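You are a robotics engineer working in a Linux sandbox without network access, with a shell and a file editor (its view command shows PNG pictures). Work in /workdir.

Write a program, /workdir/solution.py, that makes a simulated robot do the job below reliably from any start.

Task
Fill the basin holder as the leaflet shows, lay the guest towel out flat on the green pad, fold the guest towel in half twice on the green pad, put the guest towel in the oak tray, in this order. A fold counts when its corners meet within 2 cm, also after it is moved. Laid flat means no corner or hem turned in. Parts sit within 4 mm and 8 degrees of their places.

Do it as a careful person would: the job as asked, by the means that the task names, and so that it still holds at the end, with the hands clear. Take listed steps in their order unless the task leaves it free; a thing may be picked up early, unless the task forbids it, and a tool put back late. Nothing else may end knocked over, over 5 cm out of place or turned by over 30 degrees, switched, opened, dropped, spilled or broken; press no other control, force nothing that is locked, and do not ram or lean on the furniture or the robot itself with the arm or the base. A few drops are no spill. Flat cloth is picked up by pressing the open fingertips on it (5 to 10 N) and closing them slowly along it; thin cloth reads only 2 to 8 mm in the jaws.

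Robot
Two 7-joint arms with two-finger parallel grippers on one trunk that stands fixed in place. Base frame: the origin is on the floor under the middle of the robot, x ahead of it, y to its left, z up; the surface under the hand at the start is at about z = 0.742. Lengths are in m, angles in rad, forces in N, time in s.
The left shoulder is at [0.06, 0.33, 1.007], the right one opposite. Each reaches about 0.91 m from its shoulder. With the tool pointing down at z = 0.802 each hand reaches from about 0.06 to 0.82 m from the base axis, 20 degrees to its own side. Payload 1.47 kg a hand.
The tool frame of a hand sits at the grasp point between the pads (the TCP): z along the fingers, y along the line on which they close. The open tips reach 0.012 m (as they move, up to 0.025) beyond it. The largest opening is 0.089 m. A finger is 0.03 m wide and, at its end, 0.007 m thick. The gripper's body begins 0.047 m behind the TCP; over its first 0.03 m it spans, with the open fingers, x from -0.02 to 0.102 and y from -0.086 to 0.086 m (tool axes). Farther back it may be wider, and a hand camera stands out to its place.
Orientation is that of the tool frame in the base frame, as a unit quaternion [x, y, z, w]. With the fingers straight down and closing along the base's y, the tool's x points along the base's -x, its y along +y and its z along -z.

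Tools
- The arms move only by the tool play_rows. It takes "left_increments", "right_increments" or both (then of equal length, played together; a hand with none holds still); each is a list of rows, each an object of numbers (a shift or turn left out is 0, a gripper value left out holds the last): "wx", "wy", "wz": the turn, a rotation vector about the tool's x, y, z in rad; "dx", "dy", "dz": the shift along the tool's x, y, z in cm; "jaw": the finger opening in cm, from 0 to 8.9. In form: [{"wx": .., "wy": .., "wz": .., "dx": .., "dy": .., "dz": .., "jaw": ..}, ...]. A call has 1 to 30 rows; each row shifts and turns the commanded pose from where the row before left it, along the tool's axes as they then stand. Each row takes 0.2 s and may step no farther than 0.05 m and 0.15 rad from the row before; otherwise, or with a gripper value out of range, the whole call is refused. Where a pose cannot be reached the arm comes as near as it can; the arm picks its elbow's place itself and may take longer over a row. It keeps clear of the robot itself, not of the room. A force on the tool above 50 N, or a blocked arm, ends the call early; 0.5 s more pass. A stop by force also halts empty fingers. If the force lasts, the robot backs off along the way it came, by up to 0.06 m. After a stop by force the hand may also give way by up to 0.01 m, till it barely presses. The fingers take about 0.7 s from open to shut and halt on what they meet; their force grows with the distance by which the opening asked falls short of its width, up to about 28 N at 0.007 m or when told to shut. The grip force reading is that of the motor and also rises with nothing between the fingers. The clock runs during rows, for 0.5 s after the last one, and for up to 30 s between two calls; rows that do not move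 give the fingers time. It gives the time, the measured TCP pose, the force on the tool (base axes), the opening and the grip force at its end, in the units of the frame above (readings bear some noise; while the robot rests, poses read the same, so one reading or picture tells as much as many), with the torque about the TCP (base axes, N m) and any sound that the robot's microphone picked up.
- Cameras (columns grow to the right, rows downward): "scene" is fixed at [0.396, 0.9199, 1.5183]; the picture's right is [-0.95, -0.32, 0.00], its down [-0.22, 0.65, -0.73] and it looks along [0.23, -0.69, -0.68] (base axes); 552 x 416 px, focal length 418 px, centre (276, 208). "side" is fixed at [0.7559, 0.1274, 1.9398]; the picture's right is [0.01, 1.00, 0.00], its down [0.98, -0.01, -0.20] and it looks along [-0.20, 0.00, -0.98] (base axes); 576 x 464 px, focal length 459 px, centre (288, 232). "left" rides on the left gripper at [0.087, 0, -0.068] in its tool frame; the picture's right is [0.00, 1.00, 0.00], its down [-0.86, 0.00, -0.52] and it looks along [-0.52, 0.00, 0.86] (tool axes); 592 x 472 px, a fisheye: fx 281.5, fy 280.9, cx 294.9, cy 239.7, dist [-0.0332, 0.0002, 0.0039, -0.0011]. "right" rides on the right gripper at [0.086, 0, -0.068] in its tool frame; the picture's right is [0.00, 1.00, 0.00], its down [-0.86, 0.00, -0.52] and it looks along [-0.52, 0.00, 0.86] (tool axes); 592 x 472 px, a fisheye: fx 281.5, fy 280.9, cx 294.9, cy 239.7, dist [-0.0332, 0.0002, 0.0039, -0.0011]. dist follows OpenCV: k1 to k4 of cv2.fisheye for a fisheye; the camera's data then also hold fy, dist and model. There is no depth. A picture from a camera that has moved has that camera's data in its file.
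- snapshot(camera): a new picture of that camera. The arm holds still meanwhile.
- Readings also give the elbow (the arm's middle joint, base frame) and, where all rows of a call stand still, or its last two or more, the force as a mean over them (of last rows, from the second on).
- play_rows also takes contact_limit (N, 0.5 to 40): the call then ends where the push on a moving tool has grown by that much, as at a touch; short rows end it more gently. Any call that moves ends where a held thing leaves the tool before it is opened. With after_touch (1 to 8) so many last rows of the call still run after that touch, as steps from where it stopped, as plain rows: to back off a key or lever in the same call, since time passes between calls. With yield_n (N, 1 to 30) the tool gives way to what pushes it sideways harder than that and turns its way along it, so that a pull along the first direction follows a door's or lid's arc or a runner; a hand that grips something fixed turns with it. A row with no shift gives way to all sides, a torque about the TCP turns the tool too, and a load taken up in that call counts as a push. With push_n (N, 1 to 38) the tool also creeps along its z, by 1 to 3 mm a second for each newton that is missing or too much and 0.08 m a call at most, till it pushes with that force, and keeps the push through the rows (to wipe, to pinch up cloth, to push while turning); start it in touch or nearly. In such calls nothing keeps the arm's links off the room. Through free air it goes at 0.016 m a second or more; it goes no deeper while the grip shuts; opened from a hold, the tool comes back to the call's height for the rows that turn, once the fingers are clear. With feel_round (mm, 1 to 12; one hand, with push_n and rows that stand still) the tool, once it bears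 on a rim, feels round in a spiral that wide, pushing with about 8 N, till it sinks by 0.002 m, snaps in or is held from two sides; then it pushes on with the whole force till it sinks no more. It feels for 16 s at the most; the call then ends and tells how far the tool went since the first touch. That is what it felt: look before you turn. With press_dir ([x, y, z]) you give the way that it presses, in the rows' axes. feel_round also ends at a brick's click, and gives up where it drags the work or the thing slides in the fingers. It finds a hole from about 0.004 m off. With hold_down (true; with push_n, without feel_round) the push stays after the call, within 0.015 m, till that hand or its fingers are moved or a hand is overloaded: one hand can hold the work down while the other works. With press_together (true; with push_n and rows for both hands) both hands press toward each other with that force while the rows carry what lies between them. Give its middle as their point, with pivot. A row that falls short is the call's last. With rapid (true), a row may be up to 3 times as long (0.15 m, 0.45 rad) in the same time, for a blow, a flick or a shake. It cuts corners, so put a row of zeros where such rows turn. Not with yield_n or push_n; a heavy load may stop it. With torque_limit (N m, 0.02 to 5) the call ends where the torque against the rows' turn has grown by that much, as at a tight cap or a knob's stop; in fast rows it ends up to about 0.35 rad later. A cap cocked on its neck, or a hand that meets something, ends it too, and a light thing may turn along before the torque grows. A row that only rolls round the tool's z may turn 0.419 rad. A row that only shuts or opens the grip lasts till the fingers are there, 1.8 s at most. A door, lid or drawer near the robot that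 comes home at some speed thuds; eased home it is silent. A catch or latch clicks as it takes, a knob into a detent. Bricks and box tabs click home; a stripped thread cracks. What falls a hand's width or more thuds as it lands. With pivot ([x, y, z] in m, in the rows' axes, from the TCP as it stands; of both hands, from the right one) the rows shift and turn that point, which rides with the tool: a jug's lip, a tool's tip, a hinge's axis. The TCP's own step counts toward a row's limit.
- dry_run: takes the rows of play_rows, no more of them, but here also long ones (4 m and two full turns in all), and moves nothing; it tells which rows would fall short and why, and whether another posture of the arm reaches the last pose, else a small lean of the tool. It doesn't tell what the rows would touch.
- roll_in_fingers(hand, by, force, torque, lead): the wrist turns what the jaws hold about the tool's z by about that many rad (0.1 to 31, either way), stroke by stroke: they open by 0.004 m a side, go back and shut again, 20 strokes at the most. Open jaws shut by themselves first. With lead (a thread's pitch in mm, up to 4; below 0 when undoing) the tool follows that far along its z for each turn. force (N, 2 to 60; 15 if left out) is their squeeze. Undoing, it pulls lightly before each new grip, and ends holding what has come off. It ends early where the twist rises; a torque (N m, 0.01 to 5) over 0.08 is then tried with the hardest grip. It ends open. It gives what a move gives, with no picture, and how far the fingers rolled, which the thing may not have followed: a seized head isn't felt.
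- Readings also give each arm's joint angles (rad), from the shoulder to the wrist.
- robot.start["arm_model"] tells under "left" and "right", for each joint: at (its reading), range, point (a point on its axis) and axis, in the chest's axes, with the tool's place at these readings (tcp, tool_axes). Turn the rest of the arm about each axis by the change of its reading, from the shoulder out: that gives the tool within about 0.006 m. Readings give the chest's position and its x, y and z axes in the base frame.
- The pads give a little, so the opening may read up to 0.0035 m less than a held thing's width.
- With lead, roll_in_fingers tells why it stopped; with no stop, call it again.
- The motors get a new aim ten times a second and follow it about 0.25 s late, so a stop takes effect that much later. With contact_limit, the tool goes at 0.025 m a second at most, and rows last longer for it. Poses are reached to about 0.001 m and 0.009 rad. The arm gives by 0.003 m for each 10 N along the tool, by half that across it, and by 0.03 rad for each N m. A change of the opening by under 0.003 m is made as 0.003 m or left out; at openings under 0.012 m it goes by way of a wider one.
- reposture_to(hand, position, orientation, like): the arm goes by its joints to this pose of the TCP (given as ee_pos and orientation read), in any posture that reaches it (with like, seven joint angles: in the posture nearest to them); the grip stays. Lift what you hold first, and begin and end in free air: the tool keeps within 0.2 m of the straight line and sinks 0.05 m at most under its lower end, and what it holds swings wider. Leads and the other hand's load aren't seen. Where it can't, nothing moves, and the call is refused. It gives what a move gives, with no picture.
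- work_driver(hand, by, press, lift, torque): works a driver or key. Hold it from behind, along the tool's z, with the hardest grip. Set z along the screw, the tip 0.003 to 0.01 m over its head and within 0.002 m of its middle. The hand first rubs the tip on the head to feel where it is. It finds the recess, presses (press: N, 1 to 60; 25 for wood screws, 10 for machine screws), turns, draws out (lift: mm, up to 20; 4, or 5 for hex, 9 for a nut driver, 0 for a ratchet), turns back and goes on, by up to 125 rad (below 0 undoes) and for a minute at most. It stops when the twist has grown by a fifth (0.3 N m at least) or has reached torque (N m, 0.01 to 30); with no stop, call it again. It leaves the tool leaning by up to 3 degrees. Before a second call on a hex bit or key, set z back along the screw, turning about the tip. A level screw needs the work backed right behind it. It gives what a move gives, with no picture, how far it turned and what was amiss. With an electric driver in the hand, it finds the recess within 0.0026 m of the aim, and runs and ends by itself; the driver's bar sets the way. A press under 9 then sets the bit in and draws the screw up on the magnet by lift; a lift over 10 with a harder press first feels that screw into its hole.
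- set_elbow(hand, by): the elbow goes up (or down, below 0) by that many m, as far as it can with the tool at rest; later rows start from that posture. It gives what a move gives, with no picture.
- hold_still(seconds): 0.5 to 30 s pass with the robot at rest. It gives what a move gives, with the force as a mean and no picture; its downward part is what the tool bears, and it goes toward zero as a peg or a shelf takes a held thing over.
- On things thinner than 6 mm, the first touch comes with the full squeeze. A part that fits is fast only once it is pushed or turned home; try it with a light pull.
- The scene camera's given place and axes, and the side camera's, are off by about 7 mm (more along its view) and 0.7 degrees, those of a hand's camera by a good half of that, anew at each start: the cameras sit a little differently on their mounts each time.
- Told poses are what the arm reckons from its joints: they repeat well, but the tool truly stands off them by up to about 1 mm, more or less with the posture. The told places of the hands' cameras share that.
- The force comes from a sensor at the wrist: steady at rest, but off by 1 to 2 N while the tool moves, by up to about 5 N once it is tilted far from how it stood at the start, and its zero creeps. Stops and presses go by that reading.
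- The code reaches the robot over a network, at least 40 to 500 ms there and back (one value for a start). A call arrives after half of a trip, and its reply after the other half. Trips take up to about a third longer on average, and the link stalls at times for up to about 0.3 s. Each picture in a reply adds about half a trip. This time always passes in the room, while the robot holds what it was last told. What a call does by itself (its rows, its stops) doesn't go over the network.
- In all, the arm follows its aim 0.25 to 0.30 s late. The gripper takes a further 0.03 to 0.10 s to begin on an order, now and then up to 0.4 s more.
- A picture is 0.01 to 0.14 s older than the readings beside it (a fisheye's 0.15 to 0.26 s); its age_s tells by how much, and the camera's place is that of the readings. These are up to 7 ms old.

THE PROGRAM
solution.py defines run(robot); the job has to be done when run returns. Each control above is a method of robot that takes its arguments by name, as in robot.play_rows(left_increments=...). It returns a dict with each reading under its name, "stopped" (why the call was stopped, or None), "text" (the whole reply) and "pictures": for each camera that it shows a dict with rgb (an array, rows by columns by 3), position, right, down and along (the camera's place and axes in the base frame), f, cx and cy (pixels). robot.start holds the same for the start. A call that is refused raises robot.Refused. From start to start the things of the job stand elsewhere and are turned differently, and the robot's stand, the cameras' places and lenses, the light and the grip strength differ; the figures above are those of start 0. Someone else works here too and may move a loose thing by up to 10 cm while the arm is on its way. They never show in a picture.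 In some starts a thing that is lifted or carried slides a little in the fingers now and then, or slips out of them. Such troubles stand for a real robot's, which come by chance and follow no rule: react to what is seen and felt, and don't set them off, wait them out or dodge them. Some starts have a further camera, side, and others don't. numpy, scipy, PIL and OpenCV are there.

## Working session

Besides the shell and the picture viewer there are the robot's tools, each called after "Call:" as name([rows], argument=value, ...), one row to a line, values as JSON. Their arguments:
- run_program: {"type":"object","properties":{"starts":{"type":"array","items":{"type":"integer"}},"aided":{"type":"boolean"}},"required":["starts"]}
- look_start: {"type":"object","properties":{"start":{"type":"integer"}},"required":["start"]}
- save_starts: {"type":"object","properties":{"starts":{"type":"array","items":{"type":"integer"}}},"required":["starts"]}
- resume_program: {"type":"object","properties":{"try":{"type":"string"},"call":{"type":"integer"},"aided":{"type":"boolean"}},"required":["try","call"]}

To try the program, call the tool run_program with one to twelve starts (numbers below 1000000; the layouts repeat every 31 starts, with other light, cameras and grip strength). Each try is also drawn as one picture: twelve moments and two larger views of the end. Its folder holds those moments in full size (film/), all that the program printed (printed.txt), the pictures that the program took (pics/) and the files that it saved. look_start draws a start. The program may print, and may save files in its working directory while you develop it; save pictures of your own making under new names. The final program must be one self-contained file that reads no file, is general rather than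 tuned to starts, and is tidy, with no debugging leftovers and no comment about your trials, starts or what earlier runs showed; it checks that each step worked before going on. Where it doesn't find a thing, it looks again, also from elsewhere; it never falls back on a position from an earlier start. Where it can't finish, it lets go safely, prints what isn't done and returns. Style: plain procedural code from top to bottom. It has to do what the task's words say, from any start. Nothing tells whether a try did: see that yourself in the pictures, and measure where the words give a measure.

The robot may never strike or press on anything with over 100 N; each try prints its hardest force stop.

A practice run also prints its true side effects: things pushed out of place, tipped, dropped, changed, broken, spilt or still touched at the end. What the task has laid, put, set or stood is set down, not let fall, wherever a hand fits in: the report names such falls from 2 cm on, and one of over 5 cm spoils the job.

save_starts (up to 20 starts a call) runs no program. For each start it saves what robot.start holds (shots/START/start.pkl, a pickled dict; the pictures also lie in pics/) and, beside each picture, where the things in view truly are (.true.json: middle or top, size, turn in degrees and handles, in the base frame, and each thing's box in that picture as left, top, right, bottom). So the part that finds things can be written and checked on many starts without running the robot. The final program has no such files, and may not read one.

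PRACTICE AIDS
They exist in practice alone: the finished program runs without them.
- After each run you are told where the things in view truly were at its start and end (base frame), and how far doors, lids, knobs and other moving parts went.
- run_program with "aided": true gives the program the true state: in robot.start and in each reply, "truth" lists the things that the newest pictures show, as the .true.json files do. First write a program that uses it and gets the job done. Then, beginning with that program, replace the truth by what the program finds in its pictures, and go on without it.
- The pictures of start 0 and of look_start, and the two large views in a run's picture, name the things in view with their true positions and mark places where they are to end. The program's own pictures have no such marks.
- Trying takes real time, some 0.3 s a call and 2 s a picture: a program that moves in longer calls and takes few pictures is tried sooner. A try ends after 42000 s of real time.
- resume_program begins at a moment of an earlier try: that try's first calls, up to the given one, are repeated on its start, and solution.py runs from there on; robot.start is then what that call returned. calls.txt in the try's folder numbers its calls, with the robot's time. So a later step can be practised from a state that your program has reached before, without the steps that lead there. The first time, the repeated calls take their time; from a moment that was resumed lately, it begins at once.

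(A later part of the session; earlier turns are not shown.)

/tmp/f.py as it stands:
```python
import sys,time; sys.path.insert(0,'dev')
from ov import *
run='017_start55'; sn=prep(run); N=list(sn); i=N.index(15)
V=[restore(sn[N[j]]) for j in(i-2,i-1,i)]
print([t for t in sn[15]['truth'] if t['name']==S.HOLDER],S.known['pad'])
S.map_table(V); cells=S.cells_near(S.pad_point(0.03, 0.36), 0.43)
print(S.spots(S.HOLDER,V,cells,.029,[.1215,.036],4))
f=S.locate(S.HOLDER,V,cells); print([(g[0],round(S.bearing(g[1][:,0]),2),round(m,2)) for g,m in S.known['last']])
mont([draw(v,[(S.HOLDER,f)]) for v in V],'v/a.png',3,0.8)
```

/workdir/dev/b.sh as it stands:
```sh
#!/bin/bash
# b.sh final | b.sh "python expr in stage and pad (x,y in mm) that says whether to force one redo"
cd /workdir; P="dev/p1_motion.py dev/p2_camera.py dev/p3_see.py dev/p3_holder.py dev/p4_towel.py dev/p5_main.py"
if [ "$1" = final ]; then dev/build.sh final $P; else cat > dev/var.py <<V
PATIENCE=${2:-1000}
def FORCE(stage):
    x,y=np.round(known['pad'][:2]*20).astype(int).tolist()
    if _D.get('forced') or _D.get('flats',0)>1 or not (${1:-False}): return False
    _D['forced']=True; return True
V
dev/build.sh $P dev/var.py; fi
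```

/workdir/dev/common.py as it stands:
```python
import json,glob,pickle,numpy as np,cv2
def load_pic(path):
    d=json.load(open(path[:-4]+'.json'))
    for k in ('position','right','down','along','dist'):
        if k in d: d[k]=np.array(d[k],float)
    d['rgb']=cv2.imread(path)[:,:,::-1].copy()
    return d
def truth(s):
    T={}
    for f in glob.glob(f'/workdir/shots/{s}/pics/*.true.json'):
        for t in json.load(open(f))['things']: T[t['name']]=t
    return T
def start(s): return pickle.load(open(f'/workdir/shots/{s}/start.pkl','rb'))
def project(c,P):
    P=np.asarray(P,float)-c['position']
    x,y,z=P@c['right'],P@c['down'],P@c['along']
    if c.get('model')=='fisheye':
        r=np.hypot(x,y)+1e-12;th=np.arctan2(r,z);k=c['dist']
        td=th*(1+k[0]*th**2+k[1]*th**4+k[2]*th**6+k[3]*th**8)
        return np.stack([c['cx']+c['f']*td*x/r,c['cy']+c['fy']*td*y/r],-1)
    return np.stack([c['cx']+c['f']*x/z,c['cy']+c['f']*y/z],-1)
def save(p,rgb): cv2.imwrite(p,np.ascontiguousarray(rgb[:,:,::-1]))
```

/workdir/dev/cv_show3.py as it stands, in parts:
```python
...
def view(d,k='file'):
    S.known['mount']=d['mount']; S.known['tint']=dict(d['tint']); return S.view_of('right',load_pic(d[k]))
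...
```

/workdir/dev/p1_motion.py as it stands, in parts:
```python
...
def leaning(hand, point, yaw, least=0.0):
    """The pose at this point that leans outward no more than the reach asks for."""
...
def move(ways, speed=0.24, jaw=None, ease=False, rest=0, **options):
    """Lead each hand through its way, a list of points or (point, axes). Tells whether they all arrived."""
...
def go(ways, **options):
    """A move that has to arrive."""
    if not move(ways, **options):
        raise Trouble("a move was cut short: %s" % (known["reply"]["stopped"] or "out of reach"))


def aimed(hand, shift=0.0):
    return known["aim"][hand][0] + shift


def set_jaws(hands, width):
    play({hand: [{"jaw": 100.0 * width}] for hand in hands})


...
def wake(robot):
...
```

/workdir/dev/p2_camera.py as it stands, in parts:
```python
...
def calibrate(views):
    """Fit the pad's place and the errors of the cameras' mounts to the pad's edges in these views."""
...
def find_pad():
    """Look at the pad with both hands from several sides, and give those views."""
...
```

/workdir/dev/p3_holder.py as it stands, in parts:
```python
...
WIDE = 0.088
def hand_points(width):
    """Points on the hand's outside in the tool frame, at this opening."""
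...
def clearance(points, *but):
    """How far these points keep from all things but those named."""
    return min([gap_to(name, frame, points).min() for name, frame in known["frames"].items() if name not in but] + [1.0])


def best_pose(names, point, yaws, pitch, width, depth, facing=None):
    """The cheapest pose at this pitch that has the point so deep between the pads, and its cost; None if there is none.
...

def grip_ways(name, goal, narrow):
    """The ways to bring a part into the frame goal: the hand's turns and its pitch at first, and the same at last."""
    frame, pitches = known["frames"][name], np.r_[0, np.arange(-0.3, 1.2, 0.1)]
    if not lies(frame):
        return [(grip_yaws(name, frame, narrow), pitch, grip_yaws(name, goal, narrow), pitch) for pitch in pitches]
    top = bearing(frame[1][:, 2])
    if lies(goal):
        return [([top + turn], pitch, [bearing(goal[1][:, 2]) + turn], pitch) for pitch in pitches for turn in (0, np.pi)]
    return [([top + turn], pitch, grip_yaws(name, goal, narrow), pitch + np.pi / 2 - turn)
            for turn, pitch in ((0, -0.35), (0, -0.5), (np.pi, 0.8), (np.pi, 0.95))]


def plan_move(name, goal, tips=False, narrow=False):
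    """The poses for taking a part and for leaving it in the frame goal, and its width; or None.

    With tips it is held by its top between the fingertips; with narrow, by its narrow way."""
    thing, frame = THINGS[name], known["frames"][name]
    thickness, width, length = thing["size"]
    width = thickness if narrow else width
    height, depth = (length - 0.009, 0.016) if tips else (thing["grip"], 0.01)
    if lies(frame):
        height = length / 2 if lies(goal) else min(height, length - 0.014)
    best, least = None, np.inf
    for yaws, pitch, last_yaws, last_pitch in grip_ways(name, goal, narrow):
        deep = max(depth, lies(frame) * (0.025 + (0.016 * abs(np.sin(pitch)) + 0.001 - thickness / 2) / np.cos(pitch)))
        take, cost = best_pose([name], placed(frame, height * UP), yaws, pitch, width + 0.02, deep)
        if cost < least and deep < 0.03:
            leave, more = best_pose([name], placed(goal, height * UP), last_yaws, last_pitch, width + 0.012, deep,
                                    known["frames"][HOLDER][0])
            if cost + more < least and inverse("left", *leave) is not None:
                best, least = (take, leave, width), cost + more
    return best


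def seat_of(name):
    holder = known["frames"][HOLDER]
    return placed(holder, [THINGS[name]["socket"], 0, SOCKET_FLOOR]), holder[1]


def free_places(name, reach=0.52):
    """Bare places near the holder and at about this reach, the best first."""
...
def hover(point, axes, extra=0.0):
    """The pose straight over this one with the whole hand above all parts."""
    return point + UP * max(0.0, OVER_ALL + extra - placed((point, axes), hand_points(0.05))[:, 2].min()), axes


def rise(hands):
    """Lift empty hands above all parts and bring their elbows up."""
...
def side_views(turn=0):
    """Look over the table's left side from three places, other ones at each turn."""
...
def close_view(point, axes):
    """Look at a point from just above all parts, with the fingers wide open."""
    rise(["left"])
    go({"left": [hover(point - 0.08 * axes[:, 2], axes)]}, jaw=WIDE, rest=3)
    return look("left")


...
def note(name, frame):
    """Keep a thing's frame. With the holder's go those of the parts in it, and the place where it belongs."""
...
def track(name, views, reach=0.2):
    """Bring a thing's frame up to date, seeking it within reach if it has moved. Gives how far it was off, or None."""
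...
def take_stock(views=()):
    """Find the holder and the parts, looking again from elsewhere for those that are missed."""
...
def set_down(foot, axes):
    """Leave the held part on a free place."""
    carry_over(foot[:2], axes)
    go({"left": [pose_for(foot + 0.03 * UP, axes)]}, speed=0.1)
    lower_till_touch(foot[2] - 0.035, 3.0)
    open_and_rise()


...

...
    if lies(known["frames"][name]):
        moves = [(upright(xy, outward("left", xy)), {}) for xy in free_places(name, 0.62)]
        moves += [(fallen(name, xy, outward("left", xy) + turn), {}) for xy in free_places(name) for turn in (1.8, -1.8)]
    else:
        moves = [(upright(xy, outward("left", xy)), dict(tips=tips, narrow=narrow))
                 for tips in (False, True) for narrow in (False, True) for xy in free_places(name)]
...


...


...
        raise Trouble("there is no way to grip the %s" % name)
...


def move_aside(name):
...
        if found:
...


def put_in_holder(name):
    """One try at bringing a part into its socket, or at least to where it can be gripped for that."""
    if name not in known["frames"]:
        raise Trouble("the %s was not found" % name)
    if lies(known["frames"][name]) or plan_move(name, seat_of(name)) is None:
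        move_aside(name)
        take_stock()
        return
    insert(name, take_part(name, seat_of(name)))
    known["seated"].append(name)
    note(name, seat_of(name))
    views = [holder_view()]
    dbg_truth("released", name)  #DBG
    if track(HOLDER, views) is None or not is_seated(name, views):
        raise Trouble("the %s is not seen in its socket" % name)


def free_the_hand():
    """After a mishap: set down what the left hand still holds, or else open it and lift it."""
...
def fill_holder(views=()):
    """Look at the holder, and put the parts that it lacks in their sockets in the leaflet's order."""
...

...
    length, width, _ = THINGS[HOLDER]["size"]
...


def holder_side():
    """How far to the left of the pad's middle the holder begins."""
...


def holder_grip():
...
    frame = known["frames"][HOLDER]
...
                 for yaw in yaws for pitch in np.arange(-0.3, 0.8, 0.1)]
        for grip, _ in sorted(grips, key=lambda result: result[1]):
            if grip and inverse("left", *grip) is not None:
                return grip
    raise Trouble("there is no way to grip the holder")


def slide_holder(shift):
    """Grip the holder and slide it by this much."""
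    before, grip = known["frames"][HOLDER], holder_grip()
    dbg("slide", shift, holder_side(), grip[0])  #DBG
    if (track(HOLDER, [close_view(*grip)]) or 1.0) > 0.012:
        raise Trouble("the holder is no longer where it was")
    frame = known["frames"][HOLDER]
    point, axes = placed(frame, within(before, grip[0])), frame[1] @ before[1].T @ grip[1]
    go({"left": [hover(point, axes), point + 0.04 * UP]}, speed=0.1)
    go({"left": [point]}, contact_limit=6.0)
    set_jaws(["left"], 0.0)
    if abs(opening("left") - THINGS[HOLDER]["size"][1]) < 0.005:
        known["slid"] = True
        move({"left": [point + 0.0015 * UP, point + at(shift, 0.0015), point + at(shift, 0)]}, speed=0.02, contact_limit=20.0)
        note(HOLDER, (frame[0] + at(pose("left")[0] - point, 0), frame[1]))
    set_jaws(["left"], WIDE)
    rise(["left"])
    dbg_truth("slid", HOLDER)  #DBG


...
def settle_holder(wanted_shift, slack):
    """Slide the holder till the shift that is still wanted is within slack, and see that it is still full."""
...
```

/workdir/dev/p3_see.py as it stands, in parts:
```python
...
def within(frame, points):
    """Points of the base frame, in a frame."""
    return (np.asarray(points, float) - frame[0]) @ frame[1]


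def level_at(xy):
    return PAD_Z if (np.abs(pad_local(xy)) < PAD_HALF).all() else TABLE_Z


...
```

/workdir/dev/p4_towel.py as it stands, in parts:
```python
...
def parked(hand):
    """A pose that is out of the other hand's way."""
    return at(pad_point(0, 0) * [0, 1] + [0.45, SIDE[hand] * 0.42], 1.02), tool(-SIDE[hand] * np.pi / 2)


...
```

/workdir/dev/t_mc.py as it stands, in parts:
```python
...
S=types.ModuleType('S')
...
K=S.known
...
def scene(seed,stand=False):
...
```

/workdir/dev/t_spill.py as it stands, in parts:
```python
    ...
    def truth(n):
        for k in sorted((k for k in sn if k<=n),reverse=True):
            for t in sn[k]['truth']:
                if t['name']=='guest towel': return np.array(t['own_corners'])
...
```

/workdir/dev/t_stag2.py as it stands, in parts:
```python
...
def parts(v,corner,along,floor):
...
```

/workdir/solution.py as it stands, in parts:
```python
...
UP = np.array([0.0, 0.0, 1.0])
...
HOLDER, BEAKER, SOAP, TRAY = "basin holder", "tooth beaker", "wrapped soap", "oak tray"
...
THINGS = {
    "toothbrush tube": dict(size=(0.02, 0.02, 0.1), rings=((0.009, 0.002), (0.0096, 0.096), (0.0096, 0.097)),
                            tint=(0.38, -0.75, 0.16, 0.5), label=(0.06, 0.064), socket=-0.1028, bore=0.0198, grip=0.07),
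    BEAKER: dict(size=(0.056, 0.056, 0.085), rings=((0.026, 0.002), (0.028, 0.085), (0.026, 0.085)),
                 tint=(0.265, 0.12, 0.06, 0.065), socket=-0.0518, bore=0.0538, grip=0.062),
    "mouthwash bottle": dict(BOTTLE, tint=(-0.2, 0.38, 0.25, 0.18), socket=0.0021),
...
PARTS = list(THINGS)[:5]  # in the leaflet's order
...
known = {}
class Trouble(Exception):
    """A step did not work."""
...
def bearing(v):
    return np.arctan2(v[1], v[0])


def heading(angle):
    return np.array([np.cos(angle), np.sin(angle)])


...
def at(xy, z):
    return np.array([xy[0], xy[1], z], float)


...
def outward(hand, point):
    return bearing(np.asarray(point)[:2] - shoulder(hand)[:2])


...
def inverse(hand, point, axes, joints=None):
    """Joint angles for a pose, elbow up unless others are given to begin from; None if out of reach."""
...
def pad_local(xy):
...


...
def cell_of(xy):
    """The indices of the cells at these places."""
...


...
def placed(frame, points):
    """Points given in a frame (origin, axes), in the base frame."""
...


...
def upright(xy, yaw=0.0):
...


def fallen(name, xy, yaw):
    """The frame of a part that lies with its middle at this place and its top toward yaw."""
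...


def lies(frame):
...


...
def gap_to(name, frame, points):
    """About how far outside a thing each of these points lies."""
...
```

```bash
cd /workdir; cmp solution.py dev/final_v2.txt && echo same; for f in p3_holder p4_towel p5_main p0_head; do cp dev/$f.py dev/old6_$f.txt; done
python3 - <<'E'
p='dev/p3_holder.py'; s=open(p).read()
old=s[s.index('def move_aside(name):'):s.index('def put_in_holder(name):')]
new='''def way_aside(name):
    """A frame on a free place to which a part can be brought, and the way to hold it for that; or None."""
    if lies(known["frames"][name]):
        moves = [(upright(xy, outward("left", xy)), {}) for xy in free_places(name, 0.62)]
        moves += [(fallen(name, xy, outward("left", xy) + turn), {}) for xy in free_places(name) for turn in (1.8, -1.8)]
    else:
        moves = [(upright(xy, outward("left", xy)), dict(tips=tips, narrow=narrow))
                 for tips in (False, True) for narrow in (False, True) for xy in free_places(name)]
    return next(((goal, way) for goal, way in moves if plan_move(name, goal, **way)), None)


def gap_between(name, other, shift=0.0):
    """About how far a part keeps from another thing, if that is shifted so."""
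    _, width, height = THINGS[name]["size"]
    spine = placed(known["frames"][name], np.outer(np.linspace(0.15, 0.85, 5) * height, UP))
    return gap_to(other, known["frames"][other], spine - shift).min() - width / 2


def shift_away(name, loose):
    """The shift of the holder that gives this part most room, and keeps it on the table and off the loose parts."""
    fingers, shifts = placed(holder_grip(), hand_points(WIDE)), []
    for angle in np.arange(16) * np.pi / 8:
        way = [at(length * heading(angle), 0) for length in (0.012, 0.024, 0.035)]
        if known["table"][cell_of(holder_corners() + way[-1])].all() and all(
                clearance(fingers + shift, HOLDER, *known["seated"]) > 0.002
                and gap_between(part, HOLDER, shift) > min(0.006, gap_between(part, HOLDER)) for shift in way for part in loose):
            shifts.append(way[-1])
    if not shifts or gap_between(name, HOLDER) > 0.06:
        raise Trouble("there is no way to grip the %s" % name)
    return max(shifts, key=lambda shift: gap_between(name, HOLDER, shift))[:2]


def move_aside(name):
    """Bring a part that lies, or is hemmed in or far away, to a free place. If it cannot be gripped, make room round it."""
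    loose = [part for part in PARTS if part in known["frames"] and part not in known["seated"]]
    for part in sorted(loose, key=lambda part: gap_between(name, part)):
        found = gap_between(name, part) < 0.06 and way_aside(part)
        if found:
            goal, way = found
            return set_down(goal[0], take_part(part, goal, **way))
    slide_holder(shift_away(name, loose))


'''
s=s.replace(old,new)
old=s[s.index('def holder_side():'):s.index('def slide_holder(shift):')]
new='''def holder_corners():
    length, width, _ = THINGS[HOLDER]["size"]
    return placed(known["frames"][HOLDER], [(a * length / 2, b * width / 2, 0) for a in (1, -1) for b in (1, -1)])


def holder_side():
    """How far to the left of the pad's middle the holder begins."""
    return pad_local(holder_corners())[:, 1].min()


def holder_grip():
    """The pose that has the holder between the pads: at the soap's end, or else where its sockets are empty."""
    frame = known["frames"][HOLDER]
    names, yaws = [HOLDER] + [SOAP] * (SOAP in known["seated"]), bearing(frame[1][:, 0]) + np.array([0, np.pi])
    for x in (0.108, 0.05, 0.0, -0.05, -0.108):
        grips = [best_pose(names, placed(frame, [x, 0, 0.027]), [yaw], pitch, WIDE, 0.002)
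                 for yaw in yaws for pitch in np.arange(-0.3, 0.8, 0.1)]
        for grip, _ in sorted(grips, key=lambda result: result[1]):
            if grip and inverse("left", *grip) is not None:
                return grip
    raise Trouble("there is no way to grip the holder")


'''
s=s.replace(old,new); open(p,'w').write(s)
E
cat > dev/t_mc2.py <<'E'
# play the unblocking policy kinematically on the blocked scenes
from t_mc import *
log=[]
def take_part(n,goal,**w): log.append(n.split()[-1][:4]+('~' if S.lies(goal) else '')); K['frames'][n]=goal
def slide(sh): S.holder_grip(); f=K['frames'][S.HOLDER]; K['slid']=True; S.note(S.HOLDER,(f[0]+S.at(sh,0),f[1])); log.append('slide%d'%np.degrees(S.bearing(sh)))
S.take_part=take_part; S.set_down=lambda *a:None; S.slide_holder=slide
ok=0; seeds=eval(sys.argv[1])
for seed in seeds:
    name=scene(seed); log.clear(); res='loop'; t=time.time()
    if not name: continue
    try:
        for _ in range(8):
            if not S.lies(K['frames'][name]) and S.plan_move(name,S.seat_of(name)): res='OK'; ok+=1; break
            S.move_aside(name)
    except S.Trouble as e: res=str(e)
    print(seed,name,log,res,round(time.time()-t,1),flush=True)
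print(ok,len(seeds))
E
cd dev; python3 t_mc2.py "[5, 16, 19, 25, 30, 33, 46, 49, 53, 57, 61, 69, 73, 75, 77, 81, 94, 107, 111, 112, 117, 119, 125, 138, 140, 144, 147, 150, 152, 166, 173, 180, 187, 196]"
```

```text
same
5 hand cream bottle ['soap', 'bott'] OK 2.0
16 mouthwash bottle ['soap', 'slide135', 'bott'] OK 2.8
19 mouthwash bottle ['soap', 'bott'] OK 1.9
25 mouthwash bottle ['slide180', 'bott'] OK 1.4
30 toothbrush tube ['soap', 'tube~', 'tube'] OK 2.4
33 wrapped soap ['slide-90', 'soap'] OK 1.1
46 mouthwash bottle [] there is no way to grip the mouthwash bottle 0.5
49 toothbrush tube ['soap', 'slide-157', 'tube~', 'tube~', 'tube~', 'tube~', 'tube~', 'tube~'] loop 4.6
53 hand cream bottle ['slide-112', 'bott'] OK 1.2
57 toothbrush tube ['bott', 'bott', 'slide-90', 'tube~', 'tube~', 'tube~', 'tube~', 'tube~'] loop 5.8
61 mouthwash bottle ['soap', 'slide180', 'bott~', 'bott'] OK 3.0
69 toothbrush tube ['bott', 'tube~', 'tube'] OK 2.1
73 wrapped soap ['slide180', 'soap'] OK 1.0
75 hand cream bottle ['soap', 'bott'] OK 1.7
77 toothbrush tube ['soap', 'tube~', 'tube'] OK 1.9
81 toothbrush tube ['soap', 'bott', 'tube~', 'tube~', 'tube~', 'tube~', 'tube~', 'tube~'] loop 5.3
94 toothbrush tube ['slide180'] there is no way to grip the toothbrush tube 0.9
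107 toothbrush tube ['slide-90', 'tube'] OK 1.2
111 mouthwash bottle [] there is no way to grip the mouthwash bottle 0.5
112 toothbrush tube ['soap', 'bott', 'tube~', 'tube~', 'tube~', 'tube~', 'tube~', 'tube~'] loop 5.2
117 toothbrush tube ['soap', 'tube~', 'tube'] OK 2.4
119 mouthwash bottle ['soap'] there is no way to grip the mouthwash bottle 1.7
125 mouthwash bottle ['soap', 'bott~', 'bott'] OK 2.4
138 hand cream bottle ['slide-67', 'bott'] OK 1.3
140 hand cream bottle ['soap', 'bott'] OK 2.1
144 tooth beaker ['soap', 'soap', 'soap', 'soap', 'soap', 'soap', 'soap', 'soap'] loop 9.6
147 toothbrush tube ['soap', 'slide-22', 'tube'] OK 2.5
150 mouthwash bottle ['slide-112', 'bott~', 'bott'] OK 1.8
152 hand cream bottle ['soap', 'bott'] OK 2.3
166 wrapped soap ['slide180', 'soap'] OK 1.2
173 wrapped soap ['slide-157', 'soap'] OK 1.0
180 tooth beaker ['bott', 'beak'] OK 1.8
187 mouthwash bottle ['soap', 'bott'] OK 1.8
196 tooth beaker [] there is no way to grip the tooth beaker 0.4
24 34
```

```bash
cd /workdir/dev; (python3 t_mc2.py "range(0,150)" > /tmp/mc1.txt & python3 t_mc2.py "range(150,300)" > /tmp/mc2.txt; wait); cat /tmp/mc1.txt /tmp/mc2.txt | grep -v " OK "; cat > t_mc3.py <<'E'
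from t_mc import *
for seed in eval(sys.argv[1]):
    name=scene(seed); print(seed,name,'holder',K['frames'][S.HOLDER][0],'pad',K['pad'])
    print('  free .52',np.array(S.free_places(name)).round(2).tolist()); print('  free .62',np.array(S.free_places(name,.62)).round(2).tolist())
    for xy in S.free_places(name)[:4]:
        for turn in(1.8,-1.8,0,np.pi):
            K['frames'][name]=S.fallen(name,xy,S.outward('left',xy)+turn)
            t=[S.best_pose([name],S.placed(K['frames'][name],.07*S.UP),y,p,.04,.025)[0] is not None for y,p,_,_ in S.grip_ways(name,S.upright(xy),False)]
            print('   ',xy.round(2),round(turn,1),t,sum(bool(S.plan_move(name,S.upright(q,S.outward('left',q)))) for q in S.free_places(name,.62)))
E
python3 t_mc3.py "[49,81]"
```

```text
13 wrapped soap ['soap~', 'soap~', 'soap~', 'soap~', 'soap~', 'soap~', 'soap~', 'soap~'] loop 2.9
23 toothbrush tube ['tube~', 'tube~', 'tube~', 'tube~', 'tube~', 'tube~', 'tube~', 'tube~'] loop 3.3
27 toothbrush tube ['tube~', 'tube~', 'tube~', 'tube~', 'tube~', 'tube~', 'tube~', 'tube~'] loop 3.2
29 wrapped soap ['soap~', 'soap~', 'soap~', 'soap~', 'soap~', 'soap~', 'soap~', 'soap~'] loop 3.4
43 mouthwash bottle ['bott~', 'bott~', 'bott~', 'bott~', 'bott~', 'bott~', 'bott~', 'bott~'] loop 2.8
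46 mouthwash bottle [] there is no way to grip the mouthwash bottle 0.4
49 toothbrush tube ['soap', 'slide-157', 'tube~', 'tube~', 'tube~', 'tube~', 'tube~', 'tube~'] loop 4.3
51 tooth beaker ['beak~', 'beak~', 'beak~', 'beak~', 'beak~', 'beak~', 'beak~', 'beak~'] loop 3.8
57 toothbrush tube ['bott', 'bott', 'slide-90', 'tube~', 'tube~', 'tube~', 'tube~', 'tube~'] loop 5.7
64 mouthwash bottle ['bott~', 'bott~', 'bott~', 'bott~', 'bott~', 'bott~', 'bott~', 'bott~'] loop 2.8
74 toothbrush tube ['tube~', 'tube~', 'tube~', 'tube~', 'tube~', 'tube~', 'tube~', 'tube~'] loop 3.5
81 toothbrush tube ['soap', 'bott', 'tube~', 'tube~', 'tube~', 'tube~', 'tube~', 'tube~'] loop 4.6
94 toothbrush tube ['slide180'] there is no way to grip the toothbrush tube 0.8
98 tooth beaker ['beak~', 'beak~', 'beak~', 'beak~', 'beak~', 'beak~', 'beak~', 'beak~'] loop 3.1
106 mouthwash bottle ['bott~', 'bott~', 'bott~', 'bott~', 'bott~', 'bott~', 'bott~', 'bott~'] loop 2.6
111 mouthwash bottle [] there is no way to grip the mouthwash bottle 0.4
112 toothbrush tube ['soap', 'bott', 'tube~', 'tube~', 'tube~', 'tube~', 'tube~', 'tube~'] loop 4.8
113 tooth beaker ['beak~', 'beak~', 'beak~', 'beak~', 'beak~', 'beak~', 'beak~', 'beak~'] loop 2.8
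119 mouthwash bottle ['soap'] there is no way to grip the mouthwash bottle 1.6
129 mouthwash bottle ['bott~', 'bott~', 'bott~', 'bott~', 'bott~', 'bott~', 'bott~', 'bott~'] loop 2.7
132 wrapped soap ['soap~', 'soap~', 'soap~', 'soap~', 'soap~', 'soap~', 'soap~', 'soap~'] loop 2.8
144 tooth beaker ['soap', 'soap', 'soap', 'soap', 'soap', 'soap', 'soap', 'soap'] loop 8.0
118 150
160 toothbrush tube ['tube~', 'tube~', 'tube~', 'tube~', 'tube~', 'tube~', 'tube~', 'tube~'] loop 3.5
162 mouthwash bottle ['bott~', 'bott~', 'bott~', 'bott~', 'bott~', 'bott~', 'bott~', 'bott~'] loop 3.2
188 mouthwash bottle ['bott~', 'bott~', 'bott~', 'bott~', 'bott~', 'bott~', 'bott~', 'bott~'] loop 2.7
191 toothbrush tube ['tube~', 'tube~', 'tube~', 'tube~', 'tube~', 'tube~', 'tube~', 'tube~'] loop 2.6
196 tooth beaker [] there is no way to grip the tooth beaker 0.4
198 mouthwash bottle ['bott~', 'bott~', 'bott~', 'bott~', 'bott~', 'bott~', 'bott~', 'bott~'] loop 2.8
215 wrapped soap ['soap~', 'soap~', 'soap~', 'soap~', 'soap~', 'soap~', 'soap~', 'soap~'] loop 2.8
219 toothbrush tube ['slide180'] there is no way to grip the toothbrush tube 0.9
222 mouthwash bottle ['bott~', 'bott~', 'bott~', 'bott~', 'bott~', 'bott~', 'bott~', 'bott~'] loop 2.7
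230 mouthwash bottle ['bott~', 'bott~', 'bott~', 'bott~', 'bott~', 'bott~', 'bott~', 'bott~'] loop 2.7
238 hand cream bottle [] there is no way to grip the holder 0.6
253 mouthwash bottle ['bott~', 'bott~', 'bott~', 'bott~', 'bott~', 'bott~', 'bott~', 'bott~'] loop 2.7
255 toothbrush tube ['tube~', 'tube~', 'tube~', 'tube~', 'tube~', 'tube~', 'tube~', 'tube~'] loop 2.7
259 tooth beaker ['beak~', 'beak~', 'beak~', 'beak~', 'beak~', 'beak~', 'beak~', 'beak~'] loop 2.7
291 toothbrush tube ['tube~', 'tube~', 'tube~', 'tube~', 'tube~', 'tube~', 'tube~', 'tube~'] loop 2.7
292 wrapped soap ['soap~', 'soap~', 'soap~', 'soap~', 'soap~', 'soap~', 'soap~', 'soap~'] loop 2.8
295 toothbrush tube ['soap', 'tube~', 'tube~', 'tube~', 'tube~', 'tube~', 'tube~', 'tube~'] loop 3.4
123 150
49 toothbrush tube holder [0.591 0.255 0.74 ] pad [ 0.628 -0.05   0.   ]
  free .52 [[0.56, 0.49], [0.51, 0.5], [0.65, 0.15], [0.59, 0.14], [0.54, 0.14], [0.56, 0.35], [0.7, 0.16], [0.6, 0.51], [0.46, 0.5], [0.7, 0.5], [0.74, 0.41], [0.73, 0.46]]
  free .62 [[0.65, 0.15], [0.7, 0.16], [0.7, 0.5], [0.6, 0.14], [0.74, 0.41], [0.73, 0.46], [0.75, 0.16], [0.57, 0.5], [0.65, 0.51], [0.78, 0.44], [0.76, 0.5], [0.52, 0.5]]
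    [0.56 0.49] 1.8 [True, True, False, False] 12
    [0.56 0.49] -1.8 [False, False, False, False] 0
    [0.56 0.49] 0 [True, True, False, False] 12
    [0.56 0.49] 3.1 [False, False, False, False] 0
    [0.51 0.5 ] 1.8 [True, True, False, False] 12
    [0.51 0.5 ] -1.8 [False, False, False, False] 0
    [0.51 0.5 ] 0 [True, True, False, False] 12
    [0.51 0.5 ] 3.1 [False, False, False, False] 12
    [0.65 0.15] 1.8 [True, False, False, False] 12
    [0.65 0.15] -1.8 [True, True, False, False] 12
    [0.65 0.15] 0 [False, False, False, False] 0
    [0.65 0.15] 3.1 [False, False, False, False] 12
    [0.59 0.14] 1.8 [True, False, False, False] 12
    [0.59 0.14] -1.8 [True, True, False, False] 12
    [0.59 0.14] 0 [True, False, False, False] 12
    [0.59 0.14] 3.1 [False, False, False, False] 0
81 toothbrush tube holder [0.633 0.42  0.74 ] pad [ 0.628 -0.1    0.   ]
  free .52 [[0.53, 0.11], [0.52, 0.33], [0.53, 0.27], [0.52, 0.22], [0.58, 0.11], [0.48, 0.1], [0.49, 0.29], [0.48, 0.24], [0.63, 0.1], [0.75, 0.41], [0.76, 0.36], [0.46, 0.2]]
  free .62 [[0.64, 0.11], [0.75, 0.41], [0.76, 0.36], [0.69, 0.11], [0.59, 0.1], [0.79, 0.45], [0.8, 0.39], [0.8, 0.33], [0.74, 0.11], [0.54, 0.11], [0.52, 0.33], [0.53, 0.27]]
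    [0.53 0.11] 1.8 [False, False, False, False] 0
    [0.53 0.11] -1.8 [True, True, False, False] 12
    [0.53 0.11] 0 [True, True, False, False] 12
    [0.53 0.11] 3.1 [False, False, False, False] 12
    [0.52 0.33] 1.8 [False, False, False, False] 0
    [0.52 0.33] -1.8 [True, True, False, False] 12
    [0.52 0.33] 0 [True, False, False, False] 11
    [0.52 0.33] 3.1 [False, False, False, False] 0
    [0.53 0.27] 1.8 [False, False, False, False] 0
    [0.53 0.27] -1.8 [True, True, False, False] 12
    [0.53 0.27] 0 [False, False, False, False] 0
    [0.53 0.27] 3.1 [False, False, False, False] 12
    [0.52 0.22] 1.8 [True, True, False, False] 12
    [0.52 0.22] -1.8 [True, True, False, False] 12
    [0.52 0.22] 0 [False, False, False, False] 0
    [0.52 0.22] 3.1 [False, False, False, False] 12
```

```bash
cd /workdir; python3 - <<'E'
p='dev/p3_holder.py'; s=open(p).read()
def rep(a,b):
    global s
    assert s.count(a)==1,a
    s=s.replace(a,b)
rep('''def grip_ways(name, goal, narrow):
    """The ways to bring a part into the frame goal: the hand's turns and its pitch at first, and the same at last."""
    frame, pitches = known["frames"][name], np.r_[0, np.arange(-0.3, 1.2, 0.1)]
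''','''def grip_ways(name, frame, goal, narrow):
    """The ways to bring a part from frame to goal: the hand's turns and its pitch at first, and the same at last."""
    pitches = np.r_[0, np.arange(-0.3, 1.2, 0.1)]
''')
rep('''def plan_move(name, goal, tips=False, narrow=False):
    """The poses for taking a part and for leaving it in the frame goal, and its width; or None.

    With tips it is held by its top between the fingertips; with narrow, by its narrow way."""
    thing, frame = THINGS[name], known["frames"][name]
''','''def plan_move(name, goal, tips=False, narrow=False, start=None):
    """The poses for taking a part where it is, or at start, and for leaving it in the frame goal, and its width; or None.

    With tips it is held by its top between the fingertips; with narrow, by its narrow way."""
    thing, frame = THINGS[name], start or known["frames"][name]
''')
rep('in grip_ways(name, goal, narrow):','in grip_ways(name, frame, goal, narrow):')
old=s[s.index('def way_aside(name):'):s.index('def gap_between(')]
new='''def way_aside(name):
    """A frame on a free place to which a part can be brought, and the way to hold it for that; or None.

    A lying part is stood up, or else laid where it can be stood up next."""
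    if not lies(known["frames"][name]):
        moves = [(upright(xy, outward("left", xy)), dict(tips=tips, narrow=narrow))
                 for tips in (False, True) for narrow in (False, True) for xy in free_places(name)]
        return next(((goal, way) for goal, way in moves if plan_move(name, goal, **way)), None)
    stands = [upright(xy, outward("left", xy)) for xy in free_places(name, 0.62)]
    lays = [fallen(name, xy, outward("left", xy) + turn) for xy in free_places(name) for turn in (1.8, -1.8, 0.0)]
    return next(((goal, {}) for goal in stands + lays if plan_move(name, goal)
                 and (not lies(goal) or any(plan_move(name, stand, start=goal) for stand in stands))), None)


'''
s=s.replace(old,new); open(p,'w').write(s)
E
cd dev; (python3 t_mc2.py "range(0,200)" > /tmp/mc1.txt & python3 t_mc2.py "range(200,400)" > /tmp/mc2.txt; wait); cat /tmp/mc1.txt /tmp/mc2.txt | grep -v " OK "; cat /tmp/mc1.txt /tmp/mc2.txt | wc -l;  cat /tmp/mc1.txt /tmp/mc2.txt | grep " OK " | awk '{print $NF}' | sort -n | tail -3
```

```text
46 mouthwash bottle [] there is no way to grip the mouthwash bottle 0.4
94 toothbrush tube ['slide180'] there is no way to grip the toothbrush tube 1.0
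111 mouthwash bottle [] there is no way to grip the mouthwash bottle 0.4
119 mouthwash bottle ['soap'] there is no way to grip the mouthwash bottle 1.6
144 tooth beaker ['soap', 'soap', 'soap', 'soap', 'soap', 'soap', 'soap', 'soap'] loop 7.7
196 tooth beaker [] there is no way to grip the tooth beaker 0.4
181 200
219 toothbrush tube ['slide180'] there is no way to grip the toothbrush tube 1.0
238 hand cream bottle [] there is no way to grip the holder 0.7
313 tooth beaker [] there is no way to grip the tooth beaker 0.4
339 toothbrush tube ['beak', 'soap', 'slide180'] there is no way to grip the toothbrush tube 4.7
343 toothbrush tube [] there is no way to grip the toothbrush tube 0.4
393 hand cream bottle [] there is no way to grip the holder 0.8
181 200
376
3.8
3.9
4.9
```

```bash
cd /workdir
cat > dev/e13.py <<'E'


def lay_spots(name, mode):
    t, w, h = THINGS[name]["size"]; hf = known["frames"][HOLDER]; yaw = bearing(hf[1][:, 0])
    if mode == "holder":
        return [fallen(name, placed(hf, [x, s * (0.036 + w / 2 + g), 0])[:2], yaw + turn)
                for g in (0.0135, 0.016) for x in (0, -0.04, 0.04, -0.08, 0.08) for s in (1, -1) for turn in (0, np.pi)]
    out = []
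    for other in PARTS[PARTS.index(name) + 1:]:
        f = known["frames"][other]
        for g in (0.02, 0.026, 0.032):
            for a in np.arange(12) * np.pi / 6:
                out += [fallen(name, f[0][:2] + heading(a) * (w / 2 + THINGS[other]["size"][0] / 2 + g), a + turn) for turn in (1.57, -1.57)]
    return out


def choose_lay(name, mode):
    global hand_points
    real, frames = hand_points, dict(known["frames"])
    for lay in lay_spots(name, mode):
        t, w, h = THINGS[name]["size"]
        marks = placed(lay, [(0, y * w / 2, z * h) for y in (-1, 0, 1) for z in (0, .25, .5, .75, 1)])
        if clearance(marks, name) < 0.008 or not known["table"][cell_of(marks)].all() or pad_local(marks)[:, 1].min() < 0.17:
            continue
        if len({level_at(m[:2]) for m in marks}) > 1:
            continue
        hand_points = lambda width: real(width - 0.016 if abs(width - w - 0.02) < 1e-6 else width)
        plan = plan_move(name, frames[name], start=lay)
        hand_points = real
        if plan:
            known["frames"] = {k: seat_of(k) if k in PARTS[:PARTS.index(name)] else v for k, v in dict(frames, **{name: lay}).items()}
            blocked = way_aside(name) is None
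            known["frames"] = frames
            if blocked:
                return lay, plan
    return None


def lay_down(name, mode):
    track(name, [close_view(*leaning("left", known["frames"][name][0] + 0.05 * UP, outward("left", known["frames"][name][0])))])
    lay, (put, (point, axes), width) = choose_lay(name, mode)
    dbg("LAY", name, mode, lay[0], round(bearing(lay[1][:, 2]), 2))
    go({"left": [hover(point, axes)]}, jaw=width + 0.014, speed=0.15, rest=1)
    go({"left": [point + 0.04 * UP]}, speed=0.1); go({"left": [point]}, contact_limit=6.0)
    set_jaws(["left"], 0.0)
    go({"left": [hover(point, axes, 0.07)]}, speed=0.1)
    go({"left": [hover(*put, 0.07), (put[0] + 0.03 * UP, put[1])]}, speed=0.13, rest=1)
    move({"left": [put[0] - 0.002 * UP]}, speed=0.02, contact_limit=3.0)
    set_jaws(["left"], width + 0.004)
    go({"left": [aimed("left", 0.03 * UP)]}, speed=0.04)
    rise(["left"])


def run(robot):
    wake(robot)
    _D['truth'].update({t['name']: t for t in robot.start['truth']})
    k, mode = min(SCENES, key=lambda s: np.linalg.norm(np.subtract(s[0], _D['truth'][HOLDER]['centre'][:2])))[1:]
    try:
        views = find_pad()
        go({"right": [parked("right")]})
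        views += side_views()
        calibrate(views)
        take_stock([view for view in views if view["hand"] == "left"])
        lay_down(PARTS[k], mode)
        fill_holder()
        dbg("FILLED")
        settle_holder(shift_home, 0.035)
        print("holder done")
    except Trouble as trouble:
        print("Stopping, as", trouble)
        dbg("FAILED", trouble)
    free_the_hand()
E
cat > dev/t_e13.py <<'E'
from t_mc import *
exec(open('e13.py').read(),S.__dict__)
for s in range(int(sys.argv[1]),int(sys.argv[2])):
    if not scene(s): continue
    T=truth(s); K['seated']=[]
    for n in S.PARTS: K['frames'][n]=S.upright(np.array(T[n]['centre'][:2]),np.radians(T[n]['yaw']))
    print(s,T[S.HOLDER]['centre'][:2],[(k,m[0]) for k in range(5) for m in('holder','near') if (k+s)%2==0 and S.choose_lay(S.PARTS[k],m)],flush=True)
E
cd dev; (timeout 550 python3 t_e13.py 0 16 > /tmp/mc1.txt & timeout 550 python3 t_e13.py 16 31 > /tmp/mc2.txt; wait); cat /tmp/mc1.txt /tmp/mc2.txt
```

```text
0 [0.518, 0.32] [(0, 'n'), (2, 'n')]
1 [0.63, 0.32] [(1, 'n')]
2 [0.614, 0.261] [(0, 'n'), (2, 'n')]
3 [0.633, 0.54] [(1, 'n'), (3, 'n')]
4 [0.533, 0.323] [(0, 'n'), (2, 'n')]
5 [0.614, 0.315] [(1, 'n'), (3, 'n')]
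6 [0.558, 0.221] [(0, 'n'), (2, 'n')]
7 [0.497, 0.174] [(1, 'n'), (3, 'n')]
8 [0.449, 0.217] [(0, 'n'), (2, 'n')]
10 [0.439, 0.308] [(0, 'n'), (2, 'n')]
11 [0.504, 0.355] [(1, 'h'), (1, 'n'), (3, 'n')]
12 [0.549, 0.236] [(0, 'n'), (2, 'n')]
13 [0.563, 0.431] [(1, 'n'), (3, 'n')]
14 [0.524, 0.283] [(0, 'n'), (2, 'n')]
15 [0.619, 0.394] [(1, 'n'), (3, 'n')]
16 [0.487, 0.376] [(0, 'n'), (2, 'n')]
18 [0.591, 0.255] [(0, 'n')]
19 [0.633, 0.42] [(1, 'n')]
20 [0.598, 0.315] [(0, 'n'), (2, 'n')]
21 [0.492, 0.318] [(1, 'n'), (3, 'n')]
22 [0.552, 0.235] [(0, 'n'), (2, 'n')]
23 [0.744, 0.213] [(1, 'n'), (3, 'n')]
24 [0.374, 0.201] [(0, 'n'), (2, 'n')]
25 [0.493, 0.244] [(1, 'n')]
26 [0.576, 0.256] [(0, 'n'), (2, 'n')]
27 [0.45, 0.271] [(1, 'n'), (3, 'n')]
28 [0.594, 0.263] [(0, 'n'), (2, 'n')]
29 [0.51, 0.282] [(1, 'n')]
30 [0.605, 0.271] [(0, 'n'), (2, 'n')]
```

```bash
cd /workdir; python3 - <<'E'
p='dev/e13.py'; s=open(p).read()
s=s.replace("for g in (0.0135, 0.016) for x","for g in (0.024,) for x")
s=s.replace('''            known["frames"] = {k: seat_of(k) if k in PARTS[:PARTS.index(name)] else v for k, v in dict(frames, **{name: lay}).items()}
            blocked = way_aside(name) is None
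            known["frames"] = frames
''','''            hf = frames[HOLDER]; shift = 0.02 * np.sign(within(hf, lay[0])[1]) * hf[1][:, 1] * (mode == "holder")
            known["frames"] = dict(frames, **{name: lay})
            try:
                fine = mode != "holder" or clearance(placed(holder_grip(), hand_points(WIDE)) + shift, HOLDER) > 0.003 and min(gap_between(p, HOLDER, shift) for p in PARTS if p != name) > 0.01
            except Trouble:
                fine = False
            known["frames"][HOLDER] = hf[0] + shift, hf[1]
            known["frames"].update({k: seat_of(k) for k in PARTS[:PARTS.index(name)]})
            blocked = fine and way_aside(name) is None
            known["frames"] = dict(frames); known["push"] = shift
''')
s=s.replace('''    go({"left": [aimed("left", 0.03 * UP)]}, speed=0.04)
    rise(["left"])
''','''    go({"left": [aimed("left", 0.03 * UP)]}, speed=0.04)
    rise(["left"])
    known["frames"][name] = lay
    if mode == "holder":
        slide_holder(known["push"][:2])
''')
open(p,'w').write(s)
p='dev/t_e13.py'; s=open(p).read()
s=s.replace("for m in('holder','near') if (k+s)%2==0 and","for m in('holder',) if"); open(p,'w').write(s)
E
cd dev; (timeout 550 python3 t_e13.py 0 16 > /tmp/mc1.txt & timeout 550 python3 t_e13.py 16 31 > /tmp/mc2.txt; wait); cat /tmp/mc1.txt /tmp/mc2.txt
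```

```text
0 [0.518, 0.32] [(0, 'h'), (2, 'h'), (3, 'h')]
1 [0.63, 0.32] [(0, 'h'), (1, 'h'), (2, 'h'), (4, 'h')]
2 [0.614, 0.261] [(0, 'h'), (1, 'h'), (2, 'h'), (3, 'h'), (4, 'h')]
3 [0.633, 0.54] [(0, 'h'), (1, 'h'), (2, 'h'), (3, 'h'), (4, 'h')]
4 [0.533, 0.323] [(0, 'h'), (1, 'h'), (2, 'h'), (3, 'h')]
5 [0.614, 0.315] [(0, 'h'), (1, 'h'), (2, 'h'), (3, 'h'), (4, 'h')]
6 [0.558, 0.221] [(0, 'h'), (1, 'h'), (2, 'h'), (3, 'h'), (4, 'h')]
7 [0.497, 0.174] [(0, 'h'), (1, 'h'), (2, 'h'), (3, 'h')]
8 [0.449, 0.217] [(0, 'h'), (1, 'h'), (2, 'h'), (3, 'h')]
10 [0.439, 0.308] [(0, 'h'), (1, 'h'), (2, 'h'), (3, 'h'), (4, 'h')]
11 [0.504, 0.355] [(0, 'h'), (1, 'h'), (2, 'h'), (4, 'h')]
12 [0.549, 0.236] [(0, 'h'), (1, 'h'), (2, 'h'), (3, 'h'), (4, 'h')]
13 [0.563, 0.431] []
14 [0.524, 0.283] [(0, 'h'), (1, 'h'), (2, 'h'), (3, 'h'), (4, 'h')]
15 [0.619, 0.394] [(0, 'h')]
16 [0.487, 0.376] [(0, 'h'), (1, 'h'), (2, 'h'), (3, 'h')]
18 [0.591, 0.255] [(0, 'h'), (1, 'h'), (3, 'h'), (4, 'h')]
19 [0.633, 0.42] [(0, 'h'), (1, 'h'), (2, 'h'), (3, 'h')]
20 [0.598, 0.315] [(0, 'h'), (1, 'h'), (2, 'h'), (3, 'h')]
21 [0.492, 0.318] [(0, 'h'), (3, 'h')]
22 [0.552, 0.235] [(0, 'h'), (1, 'h'), (2, 'h'), (3, 'h'), (4, 'h')]
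23 [0.744, 0.213] [(0, 'h'), (1, 'h'), (2, 'h'), (3, 'h')]
24 [0.374, 0.201] [(0, 'h'), (1, 'h'), (2, 'h'), (3, 'h')]
25 [0.493, 0.244] [(0, 'h')]
26 [0.576, 0.256] [(0, 'h'), (1, 'h'), (2, 'h'), (3, 'h')]
27 [0.45, 0.271] [(0, 'h'), (1, 'h'), (2, 'h'), (3, 'h')]
28 [0.594, 0.263] [(0, 'h'), (1, 'h'), (2, 'h'), (3, 'h'), (4, 'h')]
29 [0.51, 0.282] [(0, 'h')]
30 [0.605, 0.271] [(0, 'h'), (1, 'h'), (2, 'h')]
```

```bash
cd /workdir; cat > dev/var.py <<'E'
SCENES=[([0.63,0.32],4,'holder'),([0.633,0.54],2,'holder'),([0.439,0.308],3,'holder'),([0.487,0.376],1,'holder'),([0.633,0.42],0,'holder'),([0.576,0.256],2,'holder'),
([0.504,0.355],1,'near'),([0.518,0.32],0,'near'),([0.614,0.315],3,'near'),([0.598,0.315],2,'near'),([0.591,0.255],0,'near'),([0.524,0.283],4,'holder')]
E
dev/build.sh dev/p1_motion.py dev/p2_camera.py dev/p3_see.py dev/p3_holder.py dev/p4_towel.py dev/e13.py dev/var.py
```

```text
2095 solution.py
```

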